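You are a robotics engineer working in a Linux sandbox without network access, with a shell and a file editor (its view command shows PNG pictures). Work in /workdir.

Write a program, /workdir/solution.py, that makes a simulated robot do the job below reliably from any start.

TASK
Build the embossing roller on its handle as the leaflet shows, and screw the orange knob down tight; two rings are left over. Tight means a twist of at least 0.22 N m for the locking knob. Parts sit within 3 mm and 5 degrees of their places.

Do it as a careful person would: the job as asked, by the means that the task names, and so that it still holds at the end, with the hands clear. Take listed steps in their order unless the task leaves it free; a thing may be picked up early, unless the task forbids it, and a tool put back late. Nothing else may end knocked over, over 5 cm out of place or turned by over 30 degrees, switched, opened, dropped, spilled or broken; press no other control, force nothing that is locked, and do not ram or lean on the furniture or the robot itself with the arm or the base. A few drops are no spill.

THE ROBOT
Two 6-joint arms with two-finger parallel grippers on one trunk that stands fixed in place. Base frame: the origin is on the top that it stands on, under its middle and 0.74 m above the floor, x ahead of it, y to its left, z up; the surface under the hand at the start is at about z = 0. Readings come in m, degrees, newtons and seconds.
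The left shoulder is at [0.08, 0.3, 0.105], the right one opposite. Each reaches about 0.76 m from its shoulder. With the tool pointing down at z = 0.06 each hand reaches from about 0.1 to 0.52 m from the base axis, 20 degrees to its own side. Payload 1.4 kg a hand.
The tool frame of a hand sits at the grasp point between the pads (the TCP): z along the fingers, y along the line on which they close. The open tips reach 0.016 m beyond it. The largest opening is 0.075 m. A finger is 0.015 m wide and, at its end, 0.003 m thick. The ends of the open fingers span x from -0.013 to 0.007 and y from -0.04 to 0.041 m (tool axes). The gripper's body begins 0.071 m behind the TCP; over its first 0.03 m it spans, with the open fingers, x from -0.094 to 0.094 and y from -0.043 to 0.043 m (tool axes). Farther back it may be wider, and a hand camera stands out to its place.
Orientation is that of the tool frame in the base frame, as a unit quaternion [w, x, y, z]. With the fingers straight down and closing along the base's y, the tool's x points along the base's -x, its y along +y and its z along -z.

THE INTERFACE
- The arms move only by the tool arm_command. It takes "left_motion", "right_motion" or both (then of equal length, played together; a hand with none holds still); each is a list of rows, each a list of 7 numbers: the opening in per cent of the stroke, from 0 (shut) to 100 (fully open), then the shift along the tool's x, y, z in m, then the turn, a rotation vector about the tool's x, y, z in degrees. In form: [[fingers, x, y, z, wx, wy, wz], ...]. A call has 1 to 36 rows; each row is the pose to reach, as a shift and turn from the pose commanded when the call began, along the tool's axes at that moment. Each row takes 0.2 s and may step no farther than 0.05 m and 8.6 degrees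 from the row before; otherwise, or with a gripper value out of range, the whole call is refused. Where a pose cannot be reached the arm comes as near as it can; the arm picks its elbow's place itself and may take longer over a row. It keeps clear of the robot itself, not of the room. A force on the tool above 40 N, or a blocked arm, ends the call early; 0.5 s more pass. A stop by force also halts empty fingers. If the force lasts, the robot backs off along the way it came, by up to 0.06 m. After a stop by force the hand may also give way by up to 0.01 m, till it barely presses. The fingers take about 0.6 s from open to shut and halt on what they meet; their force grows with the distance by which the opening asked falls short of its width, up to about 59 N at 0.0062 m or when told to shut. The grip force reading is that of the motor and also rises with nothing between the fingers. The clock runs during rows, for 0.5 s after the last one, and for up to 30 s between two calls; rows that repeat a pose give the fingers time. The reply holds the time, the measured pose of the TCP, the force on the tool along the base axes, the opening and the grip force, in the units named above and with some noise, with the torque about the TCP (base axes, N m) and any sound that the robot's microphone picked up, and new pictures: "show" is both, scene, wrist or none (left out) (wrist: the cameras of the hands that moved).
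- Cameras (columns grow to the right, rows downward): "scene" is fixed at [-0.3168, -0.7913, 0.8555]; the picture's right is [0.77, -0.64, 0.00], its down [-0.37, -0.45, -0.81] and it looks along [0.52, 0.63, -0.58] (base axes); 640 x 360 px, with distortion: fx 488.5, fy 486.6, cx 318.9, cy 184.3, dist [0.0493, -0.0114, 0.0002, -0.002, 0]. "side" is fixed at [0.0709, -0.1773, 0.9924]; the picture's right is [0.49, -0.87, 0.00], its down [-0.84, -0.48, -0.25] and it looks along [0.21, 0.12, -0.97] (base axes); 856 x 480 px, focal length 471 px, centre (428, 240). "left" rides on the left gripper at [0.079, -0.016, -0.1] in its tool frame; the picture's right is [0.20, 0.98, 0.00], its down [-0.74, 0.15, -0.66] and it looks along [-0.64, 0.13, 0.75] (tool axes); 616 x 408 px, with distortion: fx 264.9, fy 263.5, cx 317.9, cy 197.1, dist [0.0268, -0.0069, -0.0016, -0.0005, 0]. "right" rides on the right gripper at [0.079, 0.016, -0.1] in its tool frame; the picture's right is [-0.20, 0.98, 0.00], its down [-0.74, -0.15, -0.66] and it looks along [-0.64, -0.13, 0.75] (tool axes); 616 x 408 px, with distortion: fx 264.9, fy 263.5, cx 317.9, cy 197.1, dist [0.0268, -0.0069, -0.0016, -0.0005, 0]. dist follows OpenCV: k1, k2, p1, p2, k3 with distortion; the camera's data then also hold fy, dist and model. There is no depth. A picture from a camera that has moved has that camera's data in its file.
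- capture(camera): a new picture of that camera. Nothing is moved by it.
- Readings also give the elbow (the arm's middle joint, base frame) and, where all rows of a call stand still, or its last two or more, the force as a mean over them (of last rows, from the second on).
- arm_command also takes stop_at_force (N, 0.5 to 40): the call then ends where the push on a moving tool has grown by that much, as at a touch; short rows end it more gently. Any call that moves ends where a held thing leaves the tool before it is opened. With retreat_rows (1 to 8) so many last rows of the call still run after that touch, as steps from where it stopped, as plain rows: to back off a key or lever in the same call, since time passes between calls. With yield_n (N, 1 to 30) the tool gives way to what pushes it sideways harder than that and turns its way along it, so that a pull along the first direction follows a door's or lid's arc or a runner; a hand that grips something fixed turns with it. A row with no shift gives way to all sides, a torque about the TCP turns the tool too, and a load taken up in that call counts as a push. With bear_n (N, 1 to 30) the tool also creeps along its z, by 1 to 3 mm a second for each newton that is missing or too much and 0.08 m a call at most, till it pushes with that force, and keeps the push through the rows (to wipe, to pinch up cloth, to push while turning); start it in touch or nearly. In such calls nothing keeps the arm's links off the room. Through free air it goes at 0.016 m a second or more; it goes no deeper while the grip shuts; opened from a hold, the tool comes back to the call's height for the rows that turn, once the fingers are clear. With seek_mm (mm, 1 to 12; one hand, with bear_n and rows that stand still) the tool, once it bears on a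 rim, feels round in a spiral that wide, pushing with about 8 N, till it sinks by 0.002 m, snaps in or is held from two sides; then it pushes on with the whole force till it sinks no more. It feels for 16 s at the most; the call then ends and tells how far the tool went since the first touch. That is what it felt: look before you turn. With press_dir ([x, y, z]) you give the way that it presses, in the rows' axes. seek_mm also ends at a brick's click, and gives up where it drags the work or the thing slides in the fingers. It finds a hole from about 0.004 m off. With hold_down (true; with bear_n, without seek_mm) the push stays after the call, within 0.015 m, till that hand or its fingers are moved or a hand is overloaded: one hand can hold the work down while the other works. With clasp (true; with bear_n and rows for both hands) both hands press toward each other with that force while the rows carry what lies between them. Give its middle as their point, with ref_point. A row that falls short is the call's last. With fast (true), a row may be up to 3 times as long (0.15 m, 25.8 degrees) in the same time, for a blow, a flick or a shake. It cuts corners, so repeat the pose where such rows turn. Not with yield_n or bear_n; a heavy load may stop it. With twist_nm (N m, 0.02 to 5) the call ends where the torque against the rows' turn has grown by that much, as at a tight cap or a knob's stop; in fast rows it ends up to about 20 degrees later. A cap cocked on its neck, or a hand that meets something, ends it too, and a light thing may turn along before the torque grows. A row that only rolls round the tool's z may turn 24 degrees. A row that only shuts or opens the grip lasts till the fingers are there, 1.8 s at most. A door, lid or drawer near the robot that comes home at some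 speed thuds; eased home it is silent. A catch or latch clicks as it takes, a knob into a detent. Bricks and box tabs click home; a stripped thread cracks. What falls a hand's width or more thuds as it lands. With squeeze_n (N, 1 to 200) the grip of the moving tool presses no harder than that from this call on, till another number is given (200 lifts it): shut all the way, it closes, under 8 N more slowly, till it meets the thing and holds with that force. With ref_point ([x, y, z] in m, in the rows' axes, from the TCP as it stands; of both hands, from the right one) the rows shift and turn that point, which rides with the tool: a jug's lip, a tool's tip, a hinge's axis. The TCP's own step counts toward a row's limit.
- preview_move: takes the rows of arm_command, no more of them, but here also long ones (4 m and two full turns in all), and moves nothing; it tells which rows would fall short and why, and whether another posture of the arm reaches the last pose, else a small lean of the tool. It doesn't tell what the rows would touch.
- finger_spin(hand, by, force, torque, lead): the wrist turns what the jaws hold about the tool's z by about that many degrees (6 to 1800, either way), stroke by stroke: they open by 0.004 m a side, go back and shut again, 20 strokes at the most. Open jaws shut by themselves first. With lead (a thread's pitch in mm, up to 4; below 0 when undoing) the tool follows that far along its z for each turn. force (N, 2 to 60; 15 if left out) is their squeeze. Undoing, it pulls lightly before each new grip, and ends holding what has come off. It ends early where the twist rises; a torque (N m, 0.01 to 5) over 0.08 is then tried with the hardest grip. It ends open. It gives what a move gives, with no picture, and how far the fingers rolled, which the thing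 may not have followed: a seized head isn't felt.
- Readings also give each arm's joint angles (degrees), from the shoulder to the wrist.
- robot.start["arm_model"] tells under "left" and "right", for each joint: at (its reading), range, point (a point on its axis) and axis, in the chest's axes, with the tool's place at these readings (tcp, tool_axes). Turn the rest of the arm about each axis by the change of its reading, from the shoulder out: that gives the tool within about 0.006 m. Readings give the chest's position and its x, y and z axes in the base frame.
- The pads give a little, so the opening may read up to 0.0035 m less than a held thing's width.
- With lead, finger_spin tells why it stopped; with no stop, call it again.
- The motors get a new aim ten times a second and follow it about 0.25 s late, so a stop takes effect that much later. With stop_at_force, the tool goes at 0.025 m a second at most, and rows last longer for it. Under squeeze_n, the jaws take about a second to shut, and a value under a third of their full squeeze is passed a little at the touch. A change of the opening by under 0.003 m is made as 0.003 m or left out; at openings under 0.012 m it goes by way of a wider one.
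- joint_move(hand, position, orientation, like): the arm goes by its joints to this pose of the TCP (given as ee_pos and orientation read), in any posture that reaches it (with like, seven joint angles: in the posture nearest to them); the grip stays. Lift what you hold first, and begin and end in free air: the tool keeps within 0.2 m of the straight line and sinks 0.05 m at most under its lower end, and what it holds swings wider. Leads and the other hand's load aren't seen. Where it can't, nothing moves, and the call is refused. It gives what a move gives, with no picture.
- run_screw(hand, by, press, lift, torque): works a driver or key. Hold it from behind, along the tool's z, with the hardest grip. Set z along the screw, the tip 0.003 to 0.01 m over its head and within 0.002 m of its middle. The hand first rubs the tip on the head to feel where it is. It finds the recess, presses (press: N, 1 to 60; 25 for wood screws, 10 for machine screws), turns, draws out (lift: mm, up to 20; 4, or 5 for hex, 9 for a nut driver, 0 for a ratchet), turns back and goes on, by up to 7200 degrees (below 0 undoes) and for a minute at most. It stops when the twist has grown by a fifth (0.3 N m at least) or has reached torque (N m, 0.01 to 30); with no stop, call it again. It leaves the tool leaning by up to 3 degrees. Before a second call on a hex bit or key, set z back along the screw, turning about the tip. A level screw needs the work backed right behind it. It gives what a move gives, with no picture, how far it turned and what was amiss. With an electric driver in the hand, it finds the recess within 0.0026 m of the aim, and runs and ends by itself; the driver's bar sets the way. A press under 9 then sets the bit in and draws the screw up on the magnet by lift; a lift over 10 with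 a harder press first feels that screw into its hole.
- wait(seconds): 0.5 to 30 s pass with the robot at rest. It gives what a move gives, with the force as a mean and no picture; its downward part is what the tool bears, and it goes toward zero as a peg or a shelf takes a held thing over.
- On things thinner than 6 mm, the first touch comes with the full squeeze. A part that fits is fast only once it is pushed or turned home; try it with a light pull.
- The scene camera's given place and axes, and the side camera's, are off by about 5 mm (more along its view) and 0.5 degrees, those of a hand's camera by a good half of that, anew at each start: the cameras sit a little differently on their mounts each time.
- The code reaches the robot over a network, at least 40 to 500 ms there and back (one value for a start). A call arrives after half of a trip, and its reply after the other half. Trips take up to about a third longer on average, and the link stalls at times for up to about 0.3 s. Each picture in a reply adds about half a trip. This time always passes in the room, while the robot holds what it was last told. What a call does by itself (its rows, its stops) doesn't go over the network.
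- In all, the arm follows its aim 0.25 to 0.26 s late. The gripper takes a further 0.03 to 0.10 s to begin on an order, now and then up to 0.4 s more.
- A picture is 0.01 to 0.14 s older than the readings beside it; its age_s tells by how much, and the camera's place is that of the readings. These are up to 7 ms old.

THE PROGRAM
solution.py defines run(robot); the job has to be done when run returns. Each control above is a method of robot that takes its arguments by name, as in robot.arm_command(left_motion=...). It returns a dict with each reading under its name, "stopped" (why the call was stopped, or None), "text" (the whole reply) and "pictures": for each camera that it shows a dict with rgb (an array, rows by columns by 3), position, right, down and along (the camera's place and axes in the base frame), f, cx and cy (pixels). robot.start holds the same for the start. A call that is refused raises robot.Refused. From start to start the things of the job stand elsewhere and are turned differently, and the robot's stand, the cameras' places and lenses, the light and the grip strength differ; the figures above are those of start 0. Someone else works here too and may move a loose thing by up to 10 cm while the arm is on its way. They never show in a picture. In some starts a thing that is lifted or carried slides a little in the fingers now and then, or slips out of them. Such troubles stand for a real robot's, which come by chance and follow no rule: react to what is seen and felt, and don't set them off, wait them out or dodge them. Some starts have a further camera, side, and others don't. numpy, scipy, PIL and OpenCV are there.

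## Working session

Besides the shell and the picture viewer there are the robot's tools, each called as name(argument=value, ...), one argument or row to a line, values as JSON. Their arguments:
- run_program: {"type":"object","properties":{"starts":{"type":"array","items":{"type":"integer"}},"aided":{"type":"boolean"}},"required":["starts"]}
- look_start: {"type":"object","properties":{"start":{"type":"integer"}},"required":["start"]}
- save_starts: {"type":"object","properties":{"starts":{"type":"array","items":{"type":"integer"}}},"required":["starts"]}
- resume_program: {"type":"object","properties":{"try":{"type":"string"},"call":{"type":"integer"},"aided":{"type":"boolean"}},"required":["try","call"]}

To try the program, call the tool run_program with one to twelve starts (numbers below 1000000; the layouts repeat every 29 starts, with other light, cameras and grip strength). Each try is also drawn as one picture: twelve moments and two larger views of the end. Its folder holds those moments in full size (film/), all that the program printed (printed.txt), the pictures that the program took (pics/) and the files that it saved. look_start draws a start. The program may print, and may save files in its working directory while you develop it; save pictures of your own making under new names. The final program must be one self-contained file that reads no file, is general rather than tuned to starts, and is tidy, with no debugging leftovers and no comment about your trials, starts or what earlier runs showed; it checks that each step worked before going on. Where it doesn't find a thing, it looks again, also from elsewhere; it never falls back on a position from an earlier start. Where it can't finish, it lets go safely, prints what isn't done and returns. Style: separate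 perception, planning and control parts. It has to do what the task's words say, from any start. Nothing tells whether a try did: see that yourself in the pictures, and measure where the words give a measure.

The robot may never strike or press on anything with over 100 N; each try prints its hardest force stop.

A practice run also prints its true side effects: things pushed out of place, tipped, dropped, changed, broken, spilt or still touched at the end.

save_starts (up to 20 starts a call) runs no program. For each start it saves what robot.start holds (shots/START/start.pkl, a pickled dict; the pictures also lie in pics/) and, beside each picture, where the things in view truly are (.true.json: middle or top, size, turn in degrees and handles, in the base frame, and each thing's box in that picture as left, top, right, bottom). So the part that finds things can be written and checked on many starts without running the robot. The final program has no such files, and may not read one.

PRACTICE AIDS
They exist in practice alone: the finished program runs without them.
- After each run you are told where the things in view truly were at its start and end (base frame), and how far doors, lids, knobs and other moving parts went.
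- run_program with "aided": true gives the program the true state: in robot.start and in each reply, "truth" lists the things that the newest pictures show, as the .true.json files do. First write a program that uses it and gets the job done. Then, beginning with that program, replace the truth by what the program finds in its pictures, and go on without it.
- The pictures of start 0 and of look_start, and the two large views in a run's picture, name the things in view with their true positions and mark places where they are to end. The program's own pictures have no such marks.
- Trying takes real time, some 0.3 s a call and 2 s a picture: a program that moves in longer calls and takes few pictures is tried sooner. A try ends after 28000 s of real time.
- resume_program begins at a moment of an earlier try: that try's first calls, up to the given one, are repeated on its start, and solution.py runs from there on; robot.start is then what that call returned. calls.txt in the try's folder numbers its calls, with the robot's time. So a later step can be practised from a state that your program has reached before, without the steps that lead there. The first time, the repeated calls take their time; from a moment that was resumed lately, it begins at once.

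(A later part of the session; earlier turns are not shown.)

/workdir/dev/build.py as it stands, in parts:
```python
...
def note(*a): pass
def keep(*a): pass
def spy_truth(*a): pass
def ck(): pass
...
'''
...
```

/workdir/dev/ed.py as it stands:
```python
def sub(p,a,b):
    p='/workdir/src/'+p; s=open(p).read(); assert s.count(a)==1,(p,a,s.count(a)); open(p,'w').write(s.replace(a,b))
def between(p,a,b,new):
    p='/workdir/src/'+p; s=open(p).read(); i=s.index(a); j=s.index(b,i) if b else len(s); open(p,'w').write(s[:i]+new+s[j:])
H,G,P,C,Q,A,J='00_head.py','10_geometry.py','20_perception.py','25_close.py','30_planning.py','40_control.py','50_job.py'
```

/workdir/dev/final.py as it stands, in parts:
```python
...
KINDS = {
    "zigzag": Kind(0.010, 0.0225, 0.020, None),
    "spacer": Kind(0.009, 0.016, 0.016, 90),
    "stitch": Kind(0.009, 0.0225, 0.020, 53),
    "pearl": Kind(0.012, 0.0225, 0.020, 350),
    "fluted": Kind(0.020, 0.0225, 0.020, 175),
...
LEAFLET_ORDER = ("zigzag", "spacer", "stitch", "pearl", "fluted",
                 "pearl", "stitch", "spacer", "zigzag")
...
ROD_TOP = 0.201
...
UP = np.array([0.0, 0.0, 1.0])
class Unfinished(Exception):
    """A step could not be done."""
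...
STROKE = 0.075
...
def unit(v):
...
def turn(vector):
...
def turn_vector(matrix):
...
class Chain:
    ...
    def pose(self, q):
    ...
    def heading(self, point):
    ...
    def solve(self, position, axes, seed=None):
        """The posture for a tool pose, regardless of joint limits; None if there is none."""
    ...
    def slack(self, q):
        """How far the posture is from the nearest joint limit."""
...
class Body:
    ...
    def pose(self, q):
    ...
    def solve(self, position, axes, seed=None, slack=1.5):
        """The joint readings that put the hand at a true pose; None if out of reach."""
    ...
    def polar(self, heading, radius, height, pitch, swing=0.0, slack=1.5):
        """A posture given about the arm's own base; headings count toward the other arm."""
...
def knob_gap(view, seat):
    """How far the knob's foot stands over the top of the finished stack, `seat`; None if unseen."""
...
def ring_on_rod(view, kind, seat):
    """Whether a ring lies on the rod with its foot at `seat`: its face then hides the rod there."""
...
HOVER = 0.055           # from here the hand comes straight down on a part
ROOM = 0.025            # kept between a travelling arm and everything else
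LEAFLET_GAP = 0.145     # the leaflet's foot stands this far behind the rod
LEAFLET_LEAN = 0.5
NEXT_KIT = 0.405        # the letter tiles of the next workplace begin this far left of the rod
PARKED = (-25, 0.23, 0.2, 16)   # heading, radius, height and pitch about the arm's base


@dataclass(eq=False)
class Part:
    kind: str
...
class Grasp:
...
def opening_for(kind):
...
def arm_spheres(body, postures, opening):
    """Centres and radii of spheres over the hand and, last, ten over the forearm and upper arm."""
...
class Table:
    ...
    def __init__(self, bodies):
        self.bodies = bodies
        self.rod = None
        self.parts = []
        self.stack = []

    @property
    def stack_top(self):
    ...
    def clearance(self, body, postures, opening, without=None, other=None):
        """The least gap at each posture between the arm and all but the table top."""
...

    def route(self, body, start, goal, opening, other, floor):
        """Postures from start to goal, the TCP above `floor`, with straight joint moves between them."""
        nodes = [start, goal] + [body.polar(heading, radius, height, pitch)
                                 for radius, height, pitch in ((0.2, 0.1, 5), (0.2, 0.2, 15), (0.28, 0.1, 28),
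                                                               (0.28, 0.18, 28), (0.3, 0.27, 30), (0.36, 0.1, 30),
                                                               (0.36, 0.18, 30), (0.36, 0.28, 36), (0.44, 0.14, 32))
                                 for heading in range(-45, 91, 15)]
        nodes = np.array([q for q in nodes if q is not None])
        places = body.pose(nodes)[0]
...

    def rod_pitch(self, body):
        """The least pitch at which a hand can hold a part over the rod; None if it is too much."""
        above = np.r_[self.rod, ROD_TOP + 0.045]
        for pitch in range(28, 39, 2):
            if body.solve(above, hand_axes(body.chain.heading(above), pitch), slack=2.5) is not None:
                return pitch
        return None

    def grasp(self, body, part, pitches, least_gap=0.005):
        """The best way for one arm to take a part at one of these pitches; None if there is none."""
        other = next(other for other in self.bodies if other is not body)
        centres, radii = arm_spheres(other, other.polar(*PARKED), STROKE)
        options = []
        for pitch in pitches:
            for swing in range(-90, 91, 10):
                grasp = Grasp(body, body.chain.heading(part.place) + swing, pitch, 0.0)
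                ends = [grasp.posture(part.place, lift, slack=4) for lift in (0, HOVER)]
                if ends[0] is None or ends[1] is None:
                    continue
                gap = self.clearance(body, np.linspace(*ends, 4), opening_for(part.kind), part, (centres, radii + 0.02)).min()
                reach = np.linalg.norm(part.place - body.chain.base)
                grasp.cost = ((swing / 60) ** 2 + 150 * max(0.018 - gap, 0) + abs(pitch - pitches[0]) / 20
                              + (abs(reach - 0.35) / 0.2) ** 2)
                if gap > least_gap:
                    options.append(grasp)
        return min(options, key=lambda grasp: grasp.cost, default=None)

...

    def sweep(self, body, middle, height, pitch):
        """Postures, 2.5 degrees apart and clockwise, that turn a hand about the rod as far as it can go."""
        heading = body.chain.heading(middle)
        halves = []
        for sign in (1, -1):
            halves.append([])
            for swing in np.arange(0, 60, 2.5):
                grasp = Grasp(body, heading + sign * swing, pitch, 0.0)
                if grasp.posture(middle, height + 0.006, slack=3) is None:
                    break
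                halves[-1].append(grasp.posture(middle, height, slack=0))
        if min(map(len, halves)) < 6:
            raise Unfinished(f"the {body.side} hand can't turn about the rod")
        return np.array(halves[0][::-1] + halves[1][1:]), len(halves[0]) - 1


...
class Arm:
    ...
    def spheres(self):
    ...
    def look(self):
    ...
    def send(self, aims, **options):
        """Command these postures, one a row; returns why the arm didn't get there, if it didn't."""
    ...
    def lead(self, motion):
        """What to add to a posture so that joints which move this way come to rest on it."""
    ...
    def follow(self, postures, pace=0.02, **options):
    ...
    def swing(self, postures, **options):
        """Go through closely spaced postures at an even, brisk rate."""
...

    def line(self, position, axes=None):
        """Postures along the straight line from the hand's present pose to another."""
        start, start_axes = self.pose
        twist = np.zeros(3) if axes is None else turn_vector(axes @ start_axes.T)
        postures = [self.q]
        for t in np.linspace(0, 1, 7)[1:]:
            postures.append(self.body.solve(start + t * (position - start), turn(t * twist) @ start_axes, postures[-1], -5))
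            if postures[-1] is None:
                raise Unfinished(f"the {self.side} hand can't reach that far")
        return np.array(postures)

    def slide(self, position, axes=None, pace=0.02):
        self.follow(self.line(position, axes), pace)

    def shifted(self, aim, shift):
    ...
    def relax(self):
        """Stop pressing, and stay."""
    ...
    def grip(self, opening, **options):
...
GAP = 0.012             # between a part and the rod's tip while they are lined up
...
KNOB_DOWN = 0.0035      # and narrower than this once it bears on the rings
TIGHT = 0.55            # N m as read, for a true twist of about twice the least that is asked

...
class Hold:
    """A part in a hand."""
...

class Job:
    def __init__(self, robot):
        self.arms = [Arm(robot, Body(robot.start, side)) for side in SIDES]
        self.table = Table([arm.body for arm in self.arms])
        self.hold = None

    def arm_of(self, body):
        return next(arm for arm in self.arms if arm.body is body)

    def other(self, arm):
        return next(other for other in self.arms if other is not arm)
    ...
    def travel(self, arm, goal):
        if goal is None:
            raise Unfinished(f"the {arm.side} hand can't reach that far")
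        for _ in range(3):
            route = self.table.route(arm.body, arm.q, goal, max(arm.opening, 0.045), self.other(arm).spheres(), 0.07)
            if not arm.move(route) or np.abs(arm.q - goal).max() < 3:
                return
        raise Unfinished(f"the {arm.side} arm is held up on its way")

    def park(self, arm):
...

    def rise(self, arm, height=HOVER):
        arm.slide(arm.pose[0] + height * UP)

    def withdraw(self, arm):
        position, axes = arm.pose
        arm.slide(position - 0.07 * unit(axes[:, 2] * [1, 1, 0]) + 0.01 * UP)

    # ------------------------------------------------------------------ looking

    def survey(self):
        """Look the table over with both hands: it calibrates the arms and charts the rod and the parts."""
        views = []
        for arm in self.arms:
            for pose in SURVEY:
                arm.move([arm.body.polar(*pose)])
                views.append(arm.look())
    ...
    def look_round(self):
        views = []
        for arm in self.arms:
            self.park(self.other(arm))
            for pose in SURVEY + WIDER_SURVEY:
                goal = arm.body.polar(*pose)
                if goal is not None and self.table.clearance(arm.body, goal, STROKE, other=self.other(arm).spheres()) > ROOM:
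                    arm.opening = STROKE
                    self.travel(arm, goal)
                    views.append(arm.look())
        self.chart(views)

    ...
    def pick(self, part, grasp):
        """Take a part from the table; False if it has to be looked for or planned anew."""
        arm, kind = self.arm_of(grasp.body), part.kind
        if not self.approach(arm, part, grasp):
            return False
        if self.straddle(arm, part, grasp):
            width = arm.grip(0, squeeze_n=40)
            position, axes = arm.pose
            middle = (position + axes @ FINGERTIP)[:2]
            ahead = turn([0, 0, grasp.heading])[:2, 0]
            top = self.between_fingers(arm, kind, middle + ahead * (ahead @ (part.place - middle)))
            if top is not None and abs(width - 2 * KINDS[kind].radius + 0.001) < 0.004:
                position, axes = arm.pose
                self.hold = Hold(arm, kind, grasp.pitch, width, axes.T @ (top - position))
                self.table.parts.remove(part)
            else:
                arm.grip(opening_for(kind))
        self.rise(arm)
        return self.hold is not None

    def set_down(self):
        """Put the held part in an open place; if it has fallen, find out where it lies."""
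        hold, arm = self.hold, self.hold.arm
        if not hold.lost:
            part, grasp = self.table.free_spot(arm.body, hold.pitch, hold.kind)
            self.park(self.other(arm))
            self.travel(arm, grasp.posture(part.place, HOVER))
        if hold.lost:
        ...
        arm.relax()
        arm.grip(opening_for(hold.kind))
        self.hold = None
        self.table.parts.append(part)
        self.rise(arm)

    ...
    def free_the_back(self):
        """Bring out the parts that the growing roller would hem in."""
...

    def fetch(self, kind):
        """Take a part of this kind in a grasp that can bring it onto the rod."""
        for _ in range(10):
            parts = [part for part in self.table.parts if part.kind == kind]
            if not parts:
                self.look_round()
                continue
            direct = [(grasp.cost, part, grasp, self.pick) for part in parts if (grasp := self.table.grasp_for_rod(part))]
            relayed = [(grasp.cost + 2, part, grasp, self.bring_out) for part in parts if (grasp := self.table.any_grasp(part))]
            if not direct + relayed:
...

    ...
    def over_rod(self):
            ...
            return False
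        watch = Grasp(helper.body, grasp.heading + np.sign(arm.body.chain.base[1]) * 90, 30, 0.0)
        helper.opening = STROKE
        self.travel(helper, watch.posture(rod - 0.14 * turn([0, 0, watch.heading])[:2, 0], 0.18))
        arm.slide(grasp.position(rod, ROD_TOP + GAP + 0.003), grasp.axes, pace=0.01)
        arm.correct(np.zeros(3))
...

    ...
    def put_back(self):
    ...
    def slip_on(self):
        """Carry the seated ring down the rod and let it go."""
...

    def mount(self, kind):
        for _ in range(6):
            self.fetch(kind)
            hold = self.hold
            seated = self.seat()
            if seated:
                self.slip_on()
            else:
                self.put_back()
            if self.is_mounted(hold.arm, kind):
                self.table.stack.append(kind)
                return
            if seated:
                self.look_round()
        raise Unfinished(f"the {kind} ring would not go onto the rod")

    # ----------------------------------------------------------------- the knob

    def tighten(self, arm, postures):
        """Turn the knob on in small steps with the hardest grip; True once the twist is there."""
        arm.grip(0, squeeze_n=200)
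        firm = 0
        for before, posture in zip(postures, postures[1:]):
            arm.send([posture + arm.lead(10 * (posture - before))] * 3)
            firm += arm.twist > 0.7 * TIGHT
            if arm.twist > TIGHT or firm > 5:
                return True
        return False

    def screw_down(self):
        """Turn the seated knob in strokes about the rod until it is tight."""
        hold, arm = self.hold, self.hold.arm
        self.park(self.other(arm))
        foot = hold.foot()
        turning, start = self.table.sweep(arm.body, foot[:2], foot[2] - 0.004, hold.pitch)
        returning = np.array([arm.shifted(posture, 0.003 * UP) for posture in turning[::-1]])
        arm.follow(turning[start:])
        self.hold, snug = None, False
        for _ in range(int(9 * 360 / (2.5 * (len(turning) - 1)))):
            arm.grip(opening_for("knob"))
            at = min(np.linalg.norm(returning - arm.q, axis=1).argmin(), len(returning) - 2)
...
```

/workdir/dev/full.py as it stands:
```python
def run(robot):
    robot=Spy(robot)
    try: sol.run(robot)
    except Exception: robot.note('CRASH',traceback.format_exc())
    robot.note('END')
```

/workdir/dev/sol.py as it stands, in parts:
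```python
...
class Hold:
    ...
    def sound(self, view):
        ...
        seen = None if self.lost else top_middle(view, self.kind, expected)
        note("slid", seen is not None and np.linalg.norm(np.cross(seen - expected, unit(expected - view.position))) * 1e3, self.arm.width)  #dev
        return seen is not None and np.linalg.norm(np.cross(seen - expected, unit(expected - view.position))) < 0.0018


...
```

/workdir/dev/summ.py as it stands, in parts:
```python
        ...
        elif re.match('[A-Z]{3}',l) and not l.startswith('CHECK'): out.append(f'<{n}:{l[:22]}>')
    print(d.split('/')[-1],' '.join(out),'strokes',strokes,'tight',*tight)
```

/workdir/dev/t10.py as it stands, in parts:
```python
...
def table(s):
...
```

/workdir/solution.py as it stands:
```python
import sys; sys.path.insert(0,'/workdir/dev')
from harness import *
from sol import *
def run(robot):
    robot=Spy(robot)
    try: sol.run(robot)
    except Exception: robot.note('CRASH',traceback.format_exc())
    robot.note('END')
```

```bash
cd /workdir/dev; cp -r ../src /workdir/dev/src_bak_021; cat > e_1.py <<'E'
from ed import *
# planner
between(Q,"    def route(self","    def rod_pitch",'''    def route(self, body, start, goal, opening, other):
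        """Postures from start to goal with straight joint moves between them, as roomy as can be had."""
        lattice = [body.polar(heading, *rest) for rest in WAYPOINTS for heading in range(-45, 91, 15)]
        sidesteps = [end + sign * step for end in (start, goal) for sign in (-1, 1) for step in SIDESTEPS]
        nodes = np.array([start, goal] + [q for q in lattice + sidesteps if q is not None and body.chain.slack(q) > 1])
        for room in (ROOM, 0.6 * ROOM, 0.3 * ROOM):
            path = self.search(body, nodes, opening, other, room)
            if path:
                return list(nodes[path[1:]])
        raise Unfinished(f"no free way for the {body.side} arm")

    def search(self, body, nodes, opening, other, room):
        """The shortest free path from the first node to the second, as indices; None if there is none."""
        places = body.pose(nodes)[0]
        end_gaps = self.clearance(body, nodes[:2], opening, other=other)

        def free(postures):
            at = body.pose(postures)[0]
            away = np.linalg.norm(at[:, None] - places[:2], axis=-1)
            gap = np.minimum((end_gaps + 0.15 * away).min(1), room) - 0.003
            height = np.minimum((places[:2, 2] + 0.15 * away).min(1), CRUISE) - 0.003
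            return (self.clearance(body, postures, opening, other=other) > gap) & (at[:, 2] > height)

        def length(i, j):
            return np.linalg.norm(places[i] - places[j]) + 0.001 * np.linalg.norm(nodes[i] - nodes[j])

        usable, done = np.flatnonzero(free(nodes)), set()
        queue = [(0.0, 0.0, [0])]
        while queue:
            _, cost, path = heapq.heappop(queue)
            here = path[-1]
            if here in done:
                continue
            if here and not free(np.linspace(nodes[path[-2]], nodes[here], int(length(path[-2], here) / 0.02) + 3)).all():
                continue
            if here == 1:
                return path
            done.add(here)
            for there in set(usable) - done:
                total = cost + length(here, there) + 0.05
                heapq.heappush(queue, (total + length(there, 1), total, path + [there]))
        return None

''')
sub(Q,"LEAFLET_GAP = 0.145","CRUISE = 0.07           # the least height of a travelling hand\nLEAFLET_GAP = 0.145")
sub(Q,"about the arm's base\n",'''about the arm's base
WAYPOINTS = ((0.2, 0.1, 5), (0.2, 0.2, 15), (0.28, 0.1, 28), (0.28, 0.18, 28), (0.3, 0.27, 30),
             (0.36, 0.1, 30), (0.36, 0.18, 30), (0.36, 0.28, 36), (0.44, 0.14, 32))     # the same, at any heading
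SIDESTEPS = np.array([[15, 0, 0, 0, 0, 0], [0, 10, -10, 0, 0, 0], [15, 10, -10, 0, 0, 0], [-15, 10, -10, 0, 0, 0]])
''')
sub(Q,'''                if ends[0] is None or ends[1] is None:
                    continue
                gap =''','''                if ends[0] is None or ends[1] is None or grasp.posture(part.place, HOVER + 0.03, slack=-20) is None:
                    continue
                gap =''')
sub(Q,"    def sweep(self",'''    def watch(self, helper, holder, other):
        """The roomiest posture from which the helper's camera sees the rod's tip from the holder's side."""
        options = []
        for angle in (90, 100, 110, 80):
            grasp = Grasp(helper, holder.chain.heading(self.rod) + np.sign(holder.chain.base[1]) * angle, 30, 0.0)
            posture = grasp.posture(self.rod - 0.14 * turn([0, 0, grasp.heading])[:2, 0], 0.18)
            if posture is not None:
                way = np.linspace(helper.polar(*PARKED), posture, 20)
                options.append((min(self.clearance(helper, way, STROKE, other=other).min(), 0.7 * ROOM), posture))
        return max(options, key=lambda option: option[0], default=(0, None))[1]

    def sweep(self''')
# control
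between(A,"    def line(self","    def slide(",'''    def line(self, position, axes=None):
        """Postures along the straight line from the hand's present pose to another, as far as it reaches."""
        start, start_axes = self.pose
        twist = np.zeros(3) if axes is None else turn_vector(axes @ start_axes.T)
        postures = [self.q]
        for t in np.linspace(0, 1, 7)[1:]:
            posture = self.body.solve(start + t * (position - start), turn(t * twist) @ start_axes, postures[-1], -5)
            postures.append(postures[-1] if posture is None else posture)
        return np.array(postures)

''')
# job
sub(J,"self.other(arm).spheres(), 0.07)","self.other(arm).spheres())")
between(J,"        note(\"slid\"","\n\nclass Job",'''        if seen is None:
            return False
        slip = np.linalg.norm(np.cross(seen - expected, unit(expected - view.position)))
        note("slid", slip * 1e3, self.arm.width)  #dev
        return slip < (0.0045 if self.kind == "knob" else 0.002)
''')
sub(J,'''            if top is not None and abs(width - 2 * KINDS[kind].radius + 0.001) < 0.004:
                position, axes = arm.pose
                self.hold = Hold(arm, kind, grasp.pitch, width, axes.T @ (top - position))
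''','''            if top is not None and -0.0065 < width - 2 * KINDS[kind].radius < 0.003:
                position, axes = arm.pose
                top = axes.T @ (top - position) * [1, kind != "knob", 1]    # the jaws centre the knob better than it is seen
                self.hold = Hold(arm, kind, grasp.pitch, width, top)
''')
between(J,"        watch = Grasp(helper","        arm.slide(grasp.position(rod, ROD_TOP + GAP",'''        helper.opening = STROKE
        self.travel(helper, self.table.watch(helper.body, arm.body, arm.spheres()))
''')
E
python3 e_1.py; python3 build.py; cat > t15.py <<'E'
from t10 import *
for s in (0,2,12,9):
 for dx in (0,-.015,.01):
  T=table(s); T.rod=T.rod+[dx,0]
  for b,h in (T.bodies,T.bodies[::-1]):
    p=T.rod_pitch(b)
    if not p: print(s,b.side,'no'); continue
    for p in (p,38):
      g=Grasp(b,b.chain.heading(T.rod),p,0); q=g.posture(T.rod,ROD_TOP+.025); oth=arm_spheres(b,q,STROKE)
      qw=T.watch(h,b,oth); t0=time.time(); r=T.route(h,h.polar(*PARKED),qw,STROKE,oth); r=[h.polar(*PARKED)]+r
      c=min(T.clearance(h,np.linspace(a,e,20),STROKE,other=oth).min() for a,e in zip(r,r[1:]))
      R=h.pose(qw)[1]; ang=np.degrees(np.arctan2(R[1,2],R[0,2]))-g.heading
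      print(s,dx,b.side,p,'ang',round(ang),'n',len(r)-1,'c',round(c*1e3),f'{time.time()-t0:.1f}s')
E
python3 t15.py
```

```text
0 0 right 28 ang -90 n 1 c 25 0.1s
0 0 right 38 ang -90 n 1 c 25 0.1s
0 0 left 30 ang 90 n 1 c 24 0.1s
0 0 left 38 ang 90 n 1 c 24 0.1s
0 -0.015 right 28 ang -90 n 1 c 23 0.1s
0 -0.015 right 38 ang -90 n 1 c 23 0.1s
0 -0.015 left 28 ang 90 n 1 c 23 0.1s
0 -0.015 left 38 ang 90 n 1 c 22 0.1s
0 0.01 right 30 ang -90 n 1 c 26 0.1s
0 0.01 right 38 ang -90 n 1 c 25 0.1s
0 0.01 left 32 ang 90 n 1 c 25 0.1s
0 0.01 left 38 ang 90 n 1 c 25 0.1s
2 0 right 28 ang -100 n 1 c 25 0.1s
2 0 right 38 ang -100 n 1 c 26 0.1s
2 0 left 28 ang 90 n 2 c 24 0.2s
2 0 left 38 ang 90 n 2 c 22 0.2s
2 -0.015 right 28 ang -100 n 2 c 25 0.2s
2 -0.015 right 38 ang -100 n 1 c 24 0.1s
2 -0.015 left 28 ang 90 n 2 c 23 0.2s
2 -0.015 left 38 ang 90 n 2 c 22 0.2s
2 0.01 right 30 ang -90 n 2 c 22 0.2s
2 0.01 right 38 ang -90 n 2 c 24 0.2s
2 0.01 left 28 ang 90 n 2 c 25 0.2s
2 0.01 left 38 ang 90 n 2 c 23 0.2s
12 0 right 28 ang -90 n 1 c 30 0.1s
12 0 right 38 ang -90 n 1 c 25 0.1s
12 left no
12 -0.015 right 28 ang -90 n 1 c 29 0.1s
12 -0.015 right 38 ang -90 n 1 c 25 0.1s
12 left no
12 0.01 right 28 ang -90 n 1 c 30 0.1s
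12 0.01 right 38 ang -90 n 1 c 25 0.1s
12 left no
9 0 right 28 ang -90 n 2 c 25 0.2s
9 0 right 38 ang -90 n 2 c 23 0.2s
9 0 left 30 ang 100 n 1 c 24 0.1s
9 0 left 38 ang 100 n 1 c 26 0.1s
9 -0.015 right 28 ang -90 n 2 c 23 0.2s
9 -0.015 right 38 ang -90 n 2 c 23 0.2s
9 -0.015 left 30 ang 100 n 2 c 24 0.1s
9 -0.015 left 38 ang 100 n 2 c 25 0.1s
9 0.01 right 28 ang -90 n 1 c 22 0.1s
9 0.01 right 38 ang -90 n 1 c 23 0.1s
9 0.01 left 32 ang 100 n 1 c 26 0.1s
9 0.01 left 38 ang 100 n 1 c 27 0.1s
```

```bash
cd /workdir/dev; cat > e_2.py <<'E'
from ed import *
between(J,"    def mount(self, kind):",None,'''    def mount(self, kind):
        for _ in range(6):
            self.fetch(kind)
            arm, seat = self.hold.arm, np.r_[self.table.rod, self.table.stack_top]
            seated = self.seat()
            if seated:
                self.slip_on()
            else:
                self.put_back()
            if ring_on_rod(self.inspect(arm), kind, seat):
                self.table.stack.append(kind)
                note("MOUNTED", kind, spy_truth(kind))  #dev
                return
            if seated:
                self.look_round()
        raise Unfinished(f"the {kind} ring would not go onto the rod")

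    # ----------------------------------------------------------------- the knob

    def tighten(self, arm, postures):
        """Turn the knob on in small steps with the hardest grip; True once the twist is there."""
        arm.grip(0, squeeze_n=200)
        firm = 0
        for step, (before, posture) in enumerate(zip(postures, postures[1:])):
            arm.send([posture + arm.lead(10 * (posture - before))] * 3)
            firm += arm.twist > 0.7 * TIGHT
            note("tighten", arm.twist)  #dev
            if arm.twist > TIGHT or firm > 5:
                return True
            if step > 4 and arm.twist < LOOSE:
                break
        return False

    def screw_down(self):
        """Turn the seated knob in strokes about the rod until it is tight; False if it has come off."""
        arm, foot = self.hold.arm, self.hold.foot()
        self.park(self.other(arm))
        turning, start = self.table.sweep(arm.body, foot[:2], foot[2] - 0.004, self.hold.pitch)
        returning = np.array([arm.shifted(posture, 0.003 * UP) for posture in turning[::-1]])
        note("sweep", len(turning), start)  #dev
        arm.follow(turning[start:])
        self.hold, snug = None, False
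        for _ in range(int(MOST_TURNS * 360 / (SWEEP_STEP * (len(turning) - 1)))):
            arm.grip(opening_for("knob"))
            at = min(np.linalg.norm(returning - arm.q, axis=1).argmin(), len(returning) - 2)
            arm.swing(returning[at:])
            if snug:
                if self.tighten(arm, turning):
                    arm.relax()
                    self.let_go(arm, "knob")
                    return True
                snug = arm.twist > LOOSE
            elif arm.grip(0, squeeze_n=40) > 1.3 * KINDS["knob"].radius:
                snug = bool(arm.swing(turning, twist_nm=0.2)) or arm.twist > LOOSE
            else:
                note("KNOB GONE")  #dev
                self.let_go(arm, "knob")
                return False
            note("stroke", snug, arm.twist, arm.width)  #dev
        self.let_go(arm, "knob")
        raise Unfinished("the knob turns without getting tight")

    def lock(self):
        for _ in range(6):
            self.fetch("knob")
            arm = self.hold.arm
            if not self.seat():
                self.put_back()
            elif self.screw_down():
                self.table.locked = True
                gap = knob_gap(self.inspect(arm), np.r_[self.table.rod, self.table.stack_top])
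                note("final gap", gap, spy_truth("knob"))  #dev
                if gap is None or gap > KNOB_DOWN:
                    raise Unfinished("the knob is tight, but it is not seen to be down on the rings")
                return
        raise Unfinished("the knob would not go onto the rod")

    # ------------------------------------------------------------------- in all

    def assemble(self):
        self.free_the_back()
        for kind in LEAFLET_ORDER[len(self.table.stack):]:
            self.mount(kind)
            ck()  #dev
        self.lock()

    def build(self):
        """Do the job; after a hitch, clear up, look the table over and go on from there."""
        self.survey()
        ck()  #dev
        for _ in range(2):
            try:
                return self.assemble()
            except Unfinished:
                note("HITCH", traceback.format_exc())  #dev
                if self.table.locked:
                    raise
                self.stand_clear()
                self.look_round()
        return self.assemble()

    def stand_clear(self):
        """Put down what is held, and take the open hands away."""
        if self.hold:
            with suppress(Unfinished):
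                self.put_back()
        for arm in self.arms:
            if not (self.hold and self.hold.arm is arm):
                arm.grip(STROKE)
            if self.table.rod is not None:
                with suppress(Unfinished):
                    self.park(arm)


def run(robot):
    job = Job(robot)
    spy.job = job  #dev
    try:
        job.build()
        print("The roller is built and its knob is tight.")
    except (Unfinished, robot.Refused) as reason:
        note("UNFINISHED", traceback.format_exc())  #dev
        left = [*LEAFLET_ORDER[len(job.table.stack):], "knob"]
        print(f"Stopped: {reason}. Not done: {', '.join(left)}.")
    with suppress(robot.Refused):
        job.stand_clear()
''')
between(J,"        arm.grip(opening_for(hold.kind))\n        self.hold = None\n        self.withdraw(arm)","    def mount(",'''        self.let_go(arm, hold.kind)

    def inspect(self, arm):
        """A picture of the roller's top from close by."""
        rod, heading = self.table.rod, arm.body.chain.heading(self.table.rod)
        goal = Grasp(arm.body, heading, 30, 0.0).posture(rod - 0.07 * turn([0, 0, heading])[:2, 0],
                                                         max(self.table.stack_top, 0.13) + 0.01)
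        if goal is None or np.linalg.norm(arm.body.pose(goal)[0] - arm.pose[0]) > 0.02:
            self.park(self.other(arm))
            self.travel(arm, goal)
        view = arm.look()
        keep("after", view)  #dev
        return view

''')
between(J,"    def withdraw(self, arm):","    # ------------------------------------------------------------------ looking",'''    def let_go(self, arm, kind):
        """Open the hand at the rod and draw it back."""
        arm.grip(opening_for(kind))
        self.hold = None
        position, axes = arm.pose
        arm.slide(position - 0.07 * unit(axes[:, 2] * [1, 1, 0]) + 0.01 * UP)

''')
sub(J,"TIGHT = 0.55 ","MOST_TURNS = 11\nLOOSE = 0.2             # N m as read; a knob that runs free stays under this\nTIGHT = 0.55 ")
sub(Q,"        self.stack = []\n","        self.stack = []\n        self.locked = False\n")
sub(Q,"np.arange(0, 60, 2.5)","np.arange(0, 60, SWEEP_STEP)")
sub(Q,"Postures, 2.5 degrees apart and clockwise, that","Evenly spaced postures, clockwise, that")
sub(Q,"LEAFLET_GAP = 0.145","SWEEP_STEP = 2.5        # between the postures of a stroke about the rod\nLEAFLET_GAP = 0.145")
between(J,"    def fetch(self, kind):","            direct = ",'''    def fetch(self, kind):
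        """Take a part of this kind in a grasp that can bring it onto the rod."""
        for _ in range(10):
            if all(part.kind != kind for part in self.table.parts):
                self.look_round()
            parts = [part for part in self.table.parts if part.kind == kind]
            if not parts:
                raise Unfinished(f"no {kind} is to be seen on the table")
''')
E
python3 e_2.py; python3 build.py full.py; python3 -m pyflakes final.py 2>&1 | head; sed -i "s/print(d.split('\/')\[-1\],' '.join(out),'strokes',strokes,'tight',\*tight)/print(d.split('\/')[-1],' '.join(out),'strokes',strokes,'tight',len(tight),*tight[-3:])/" summ.py; tail -2 summ.py
```

```text
python3.13: No module named pyflakes
        elif re.match('[A-Z]{3}',l) and not l.startswith('CHECK'): out.append(f'<{n}:{l[:22]}>')
    print(d.split('/')[-1],' '.join(out),'strokes',strokes,'tight',len(tight),*tight[-3:])
```

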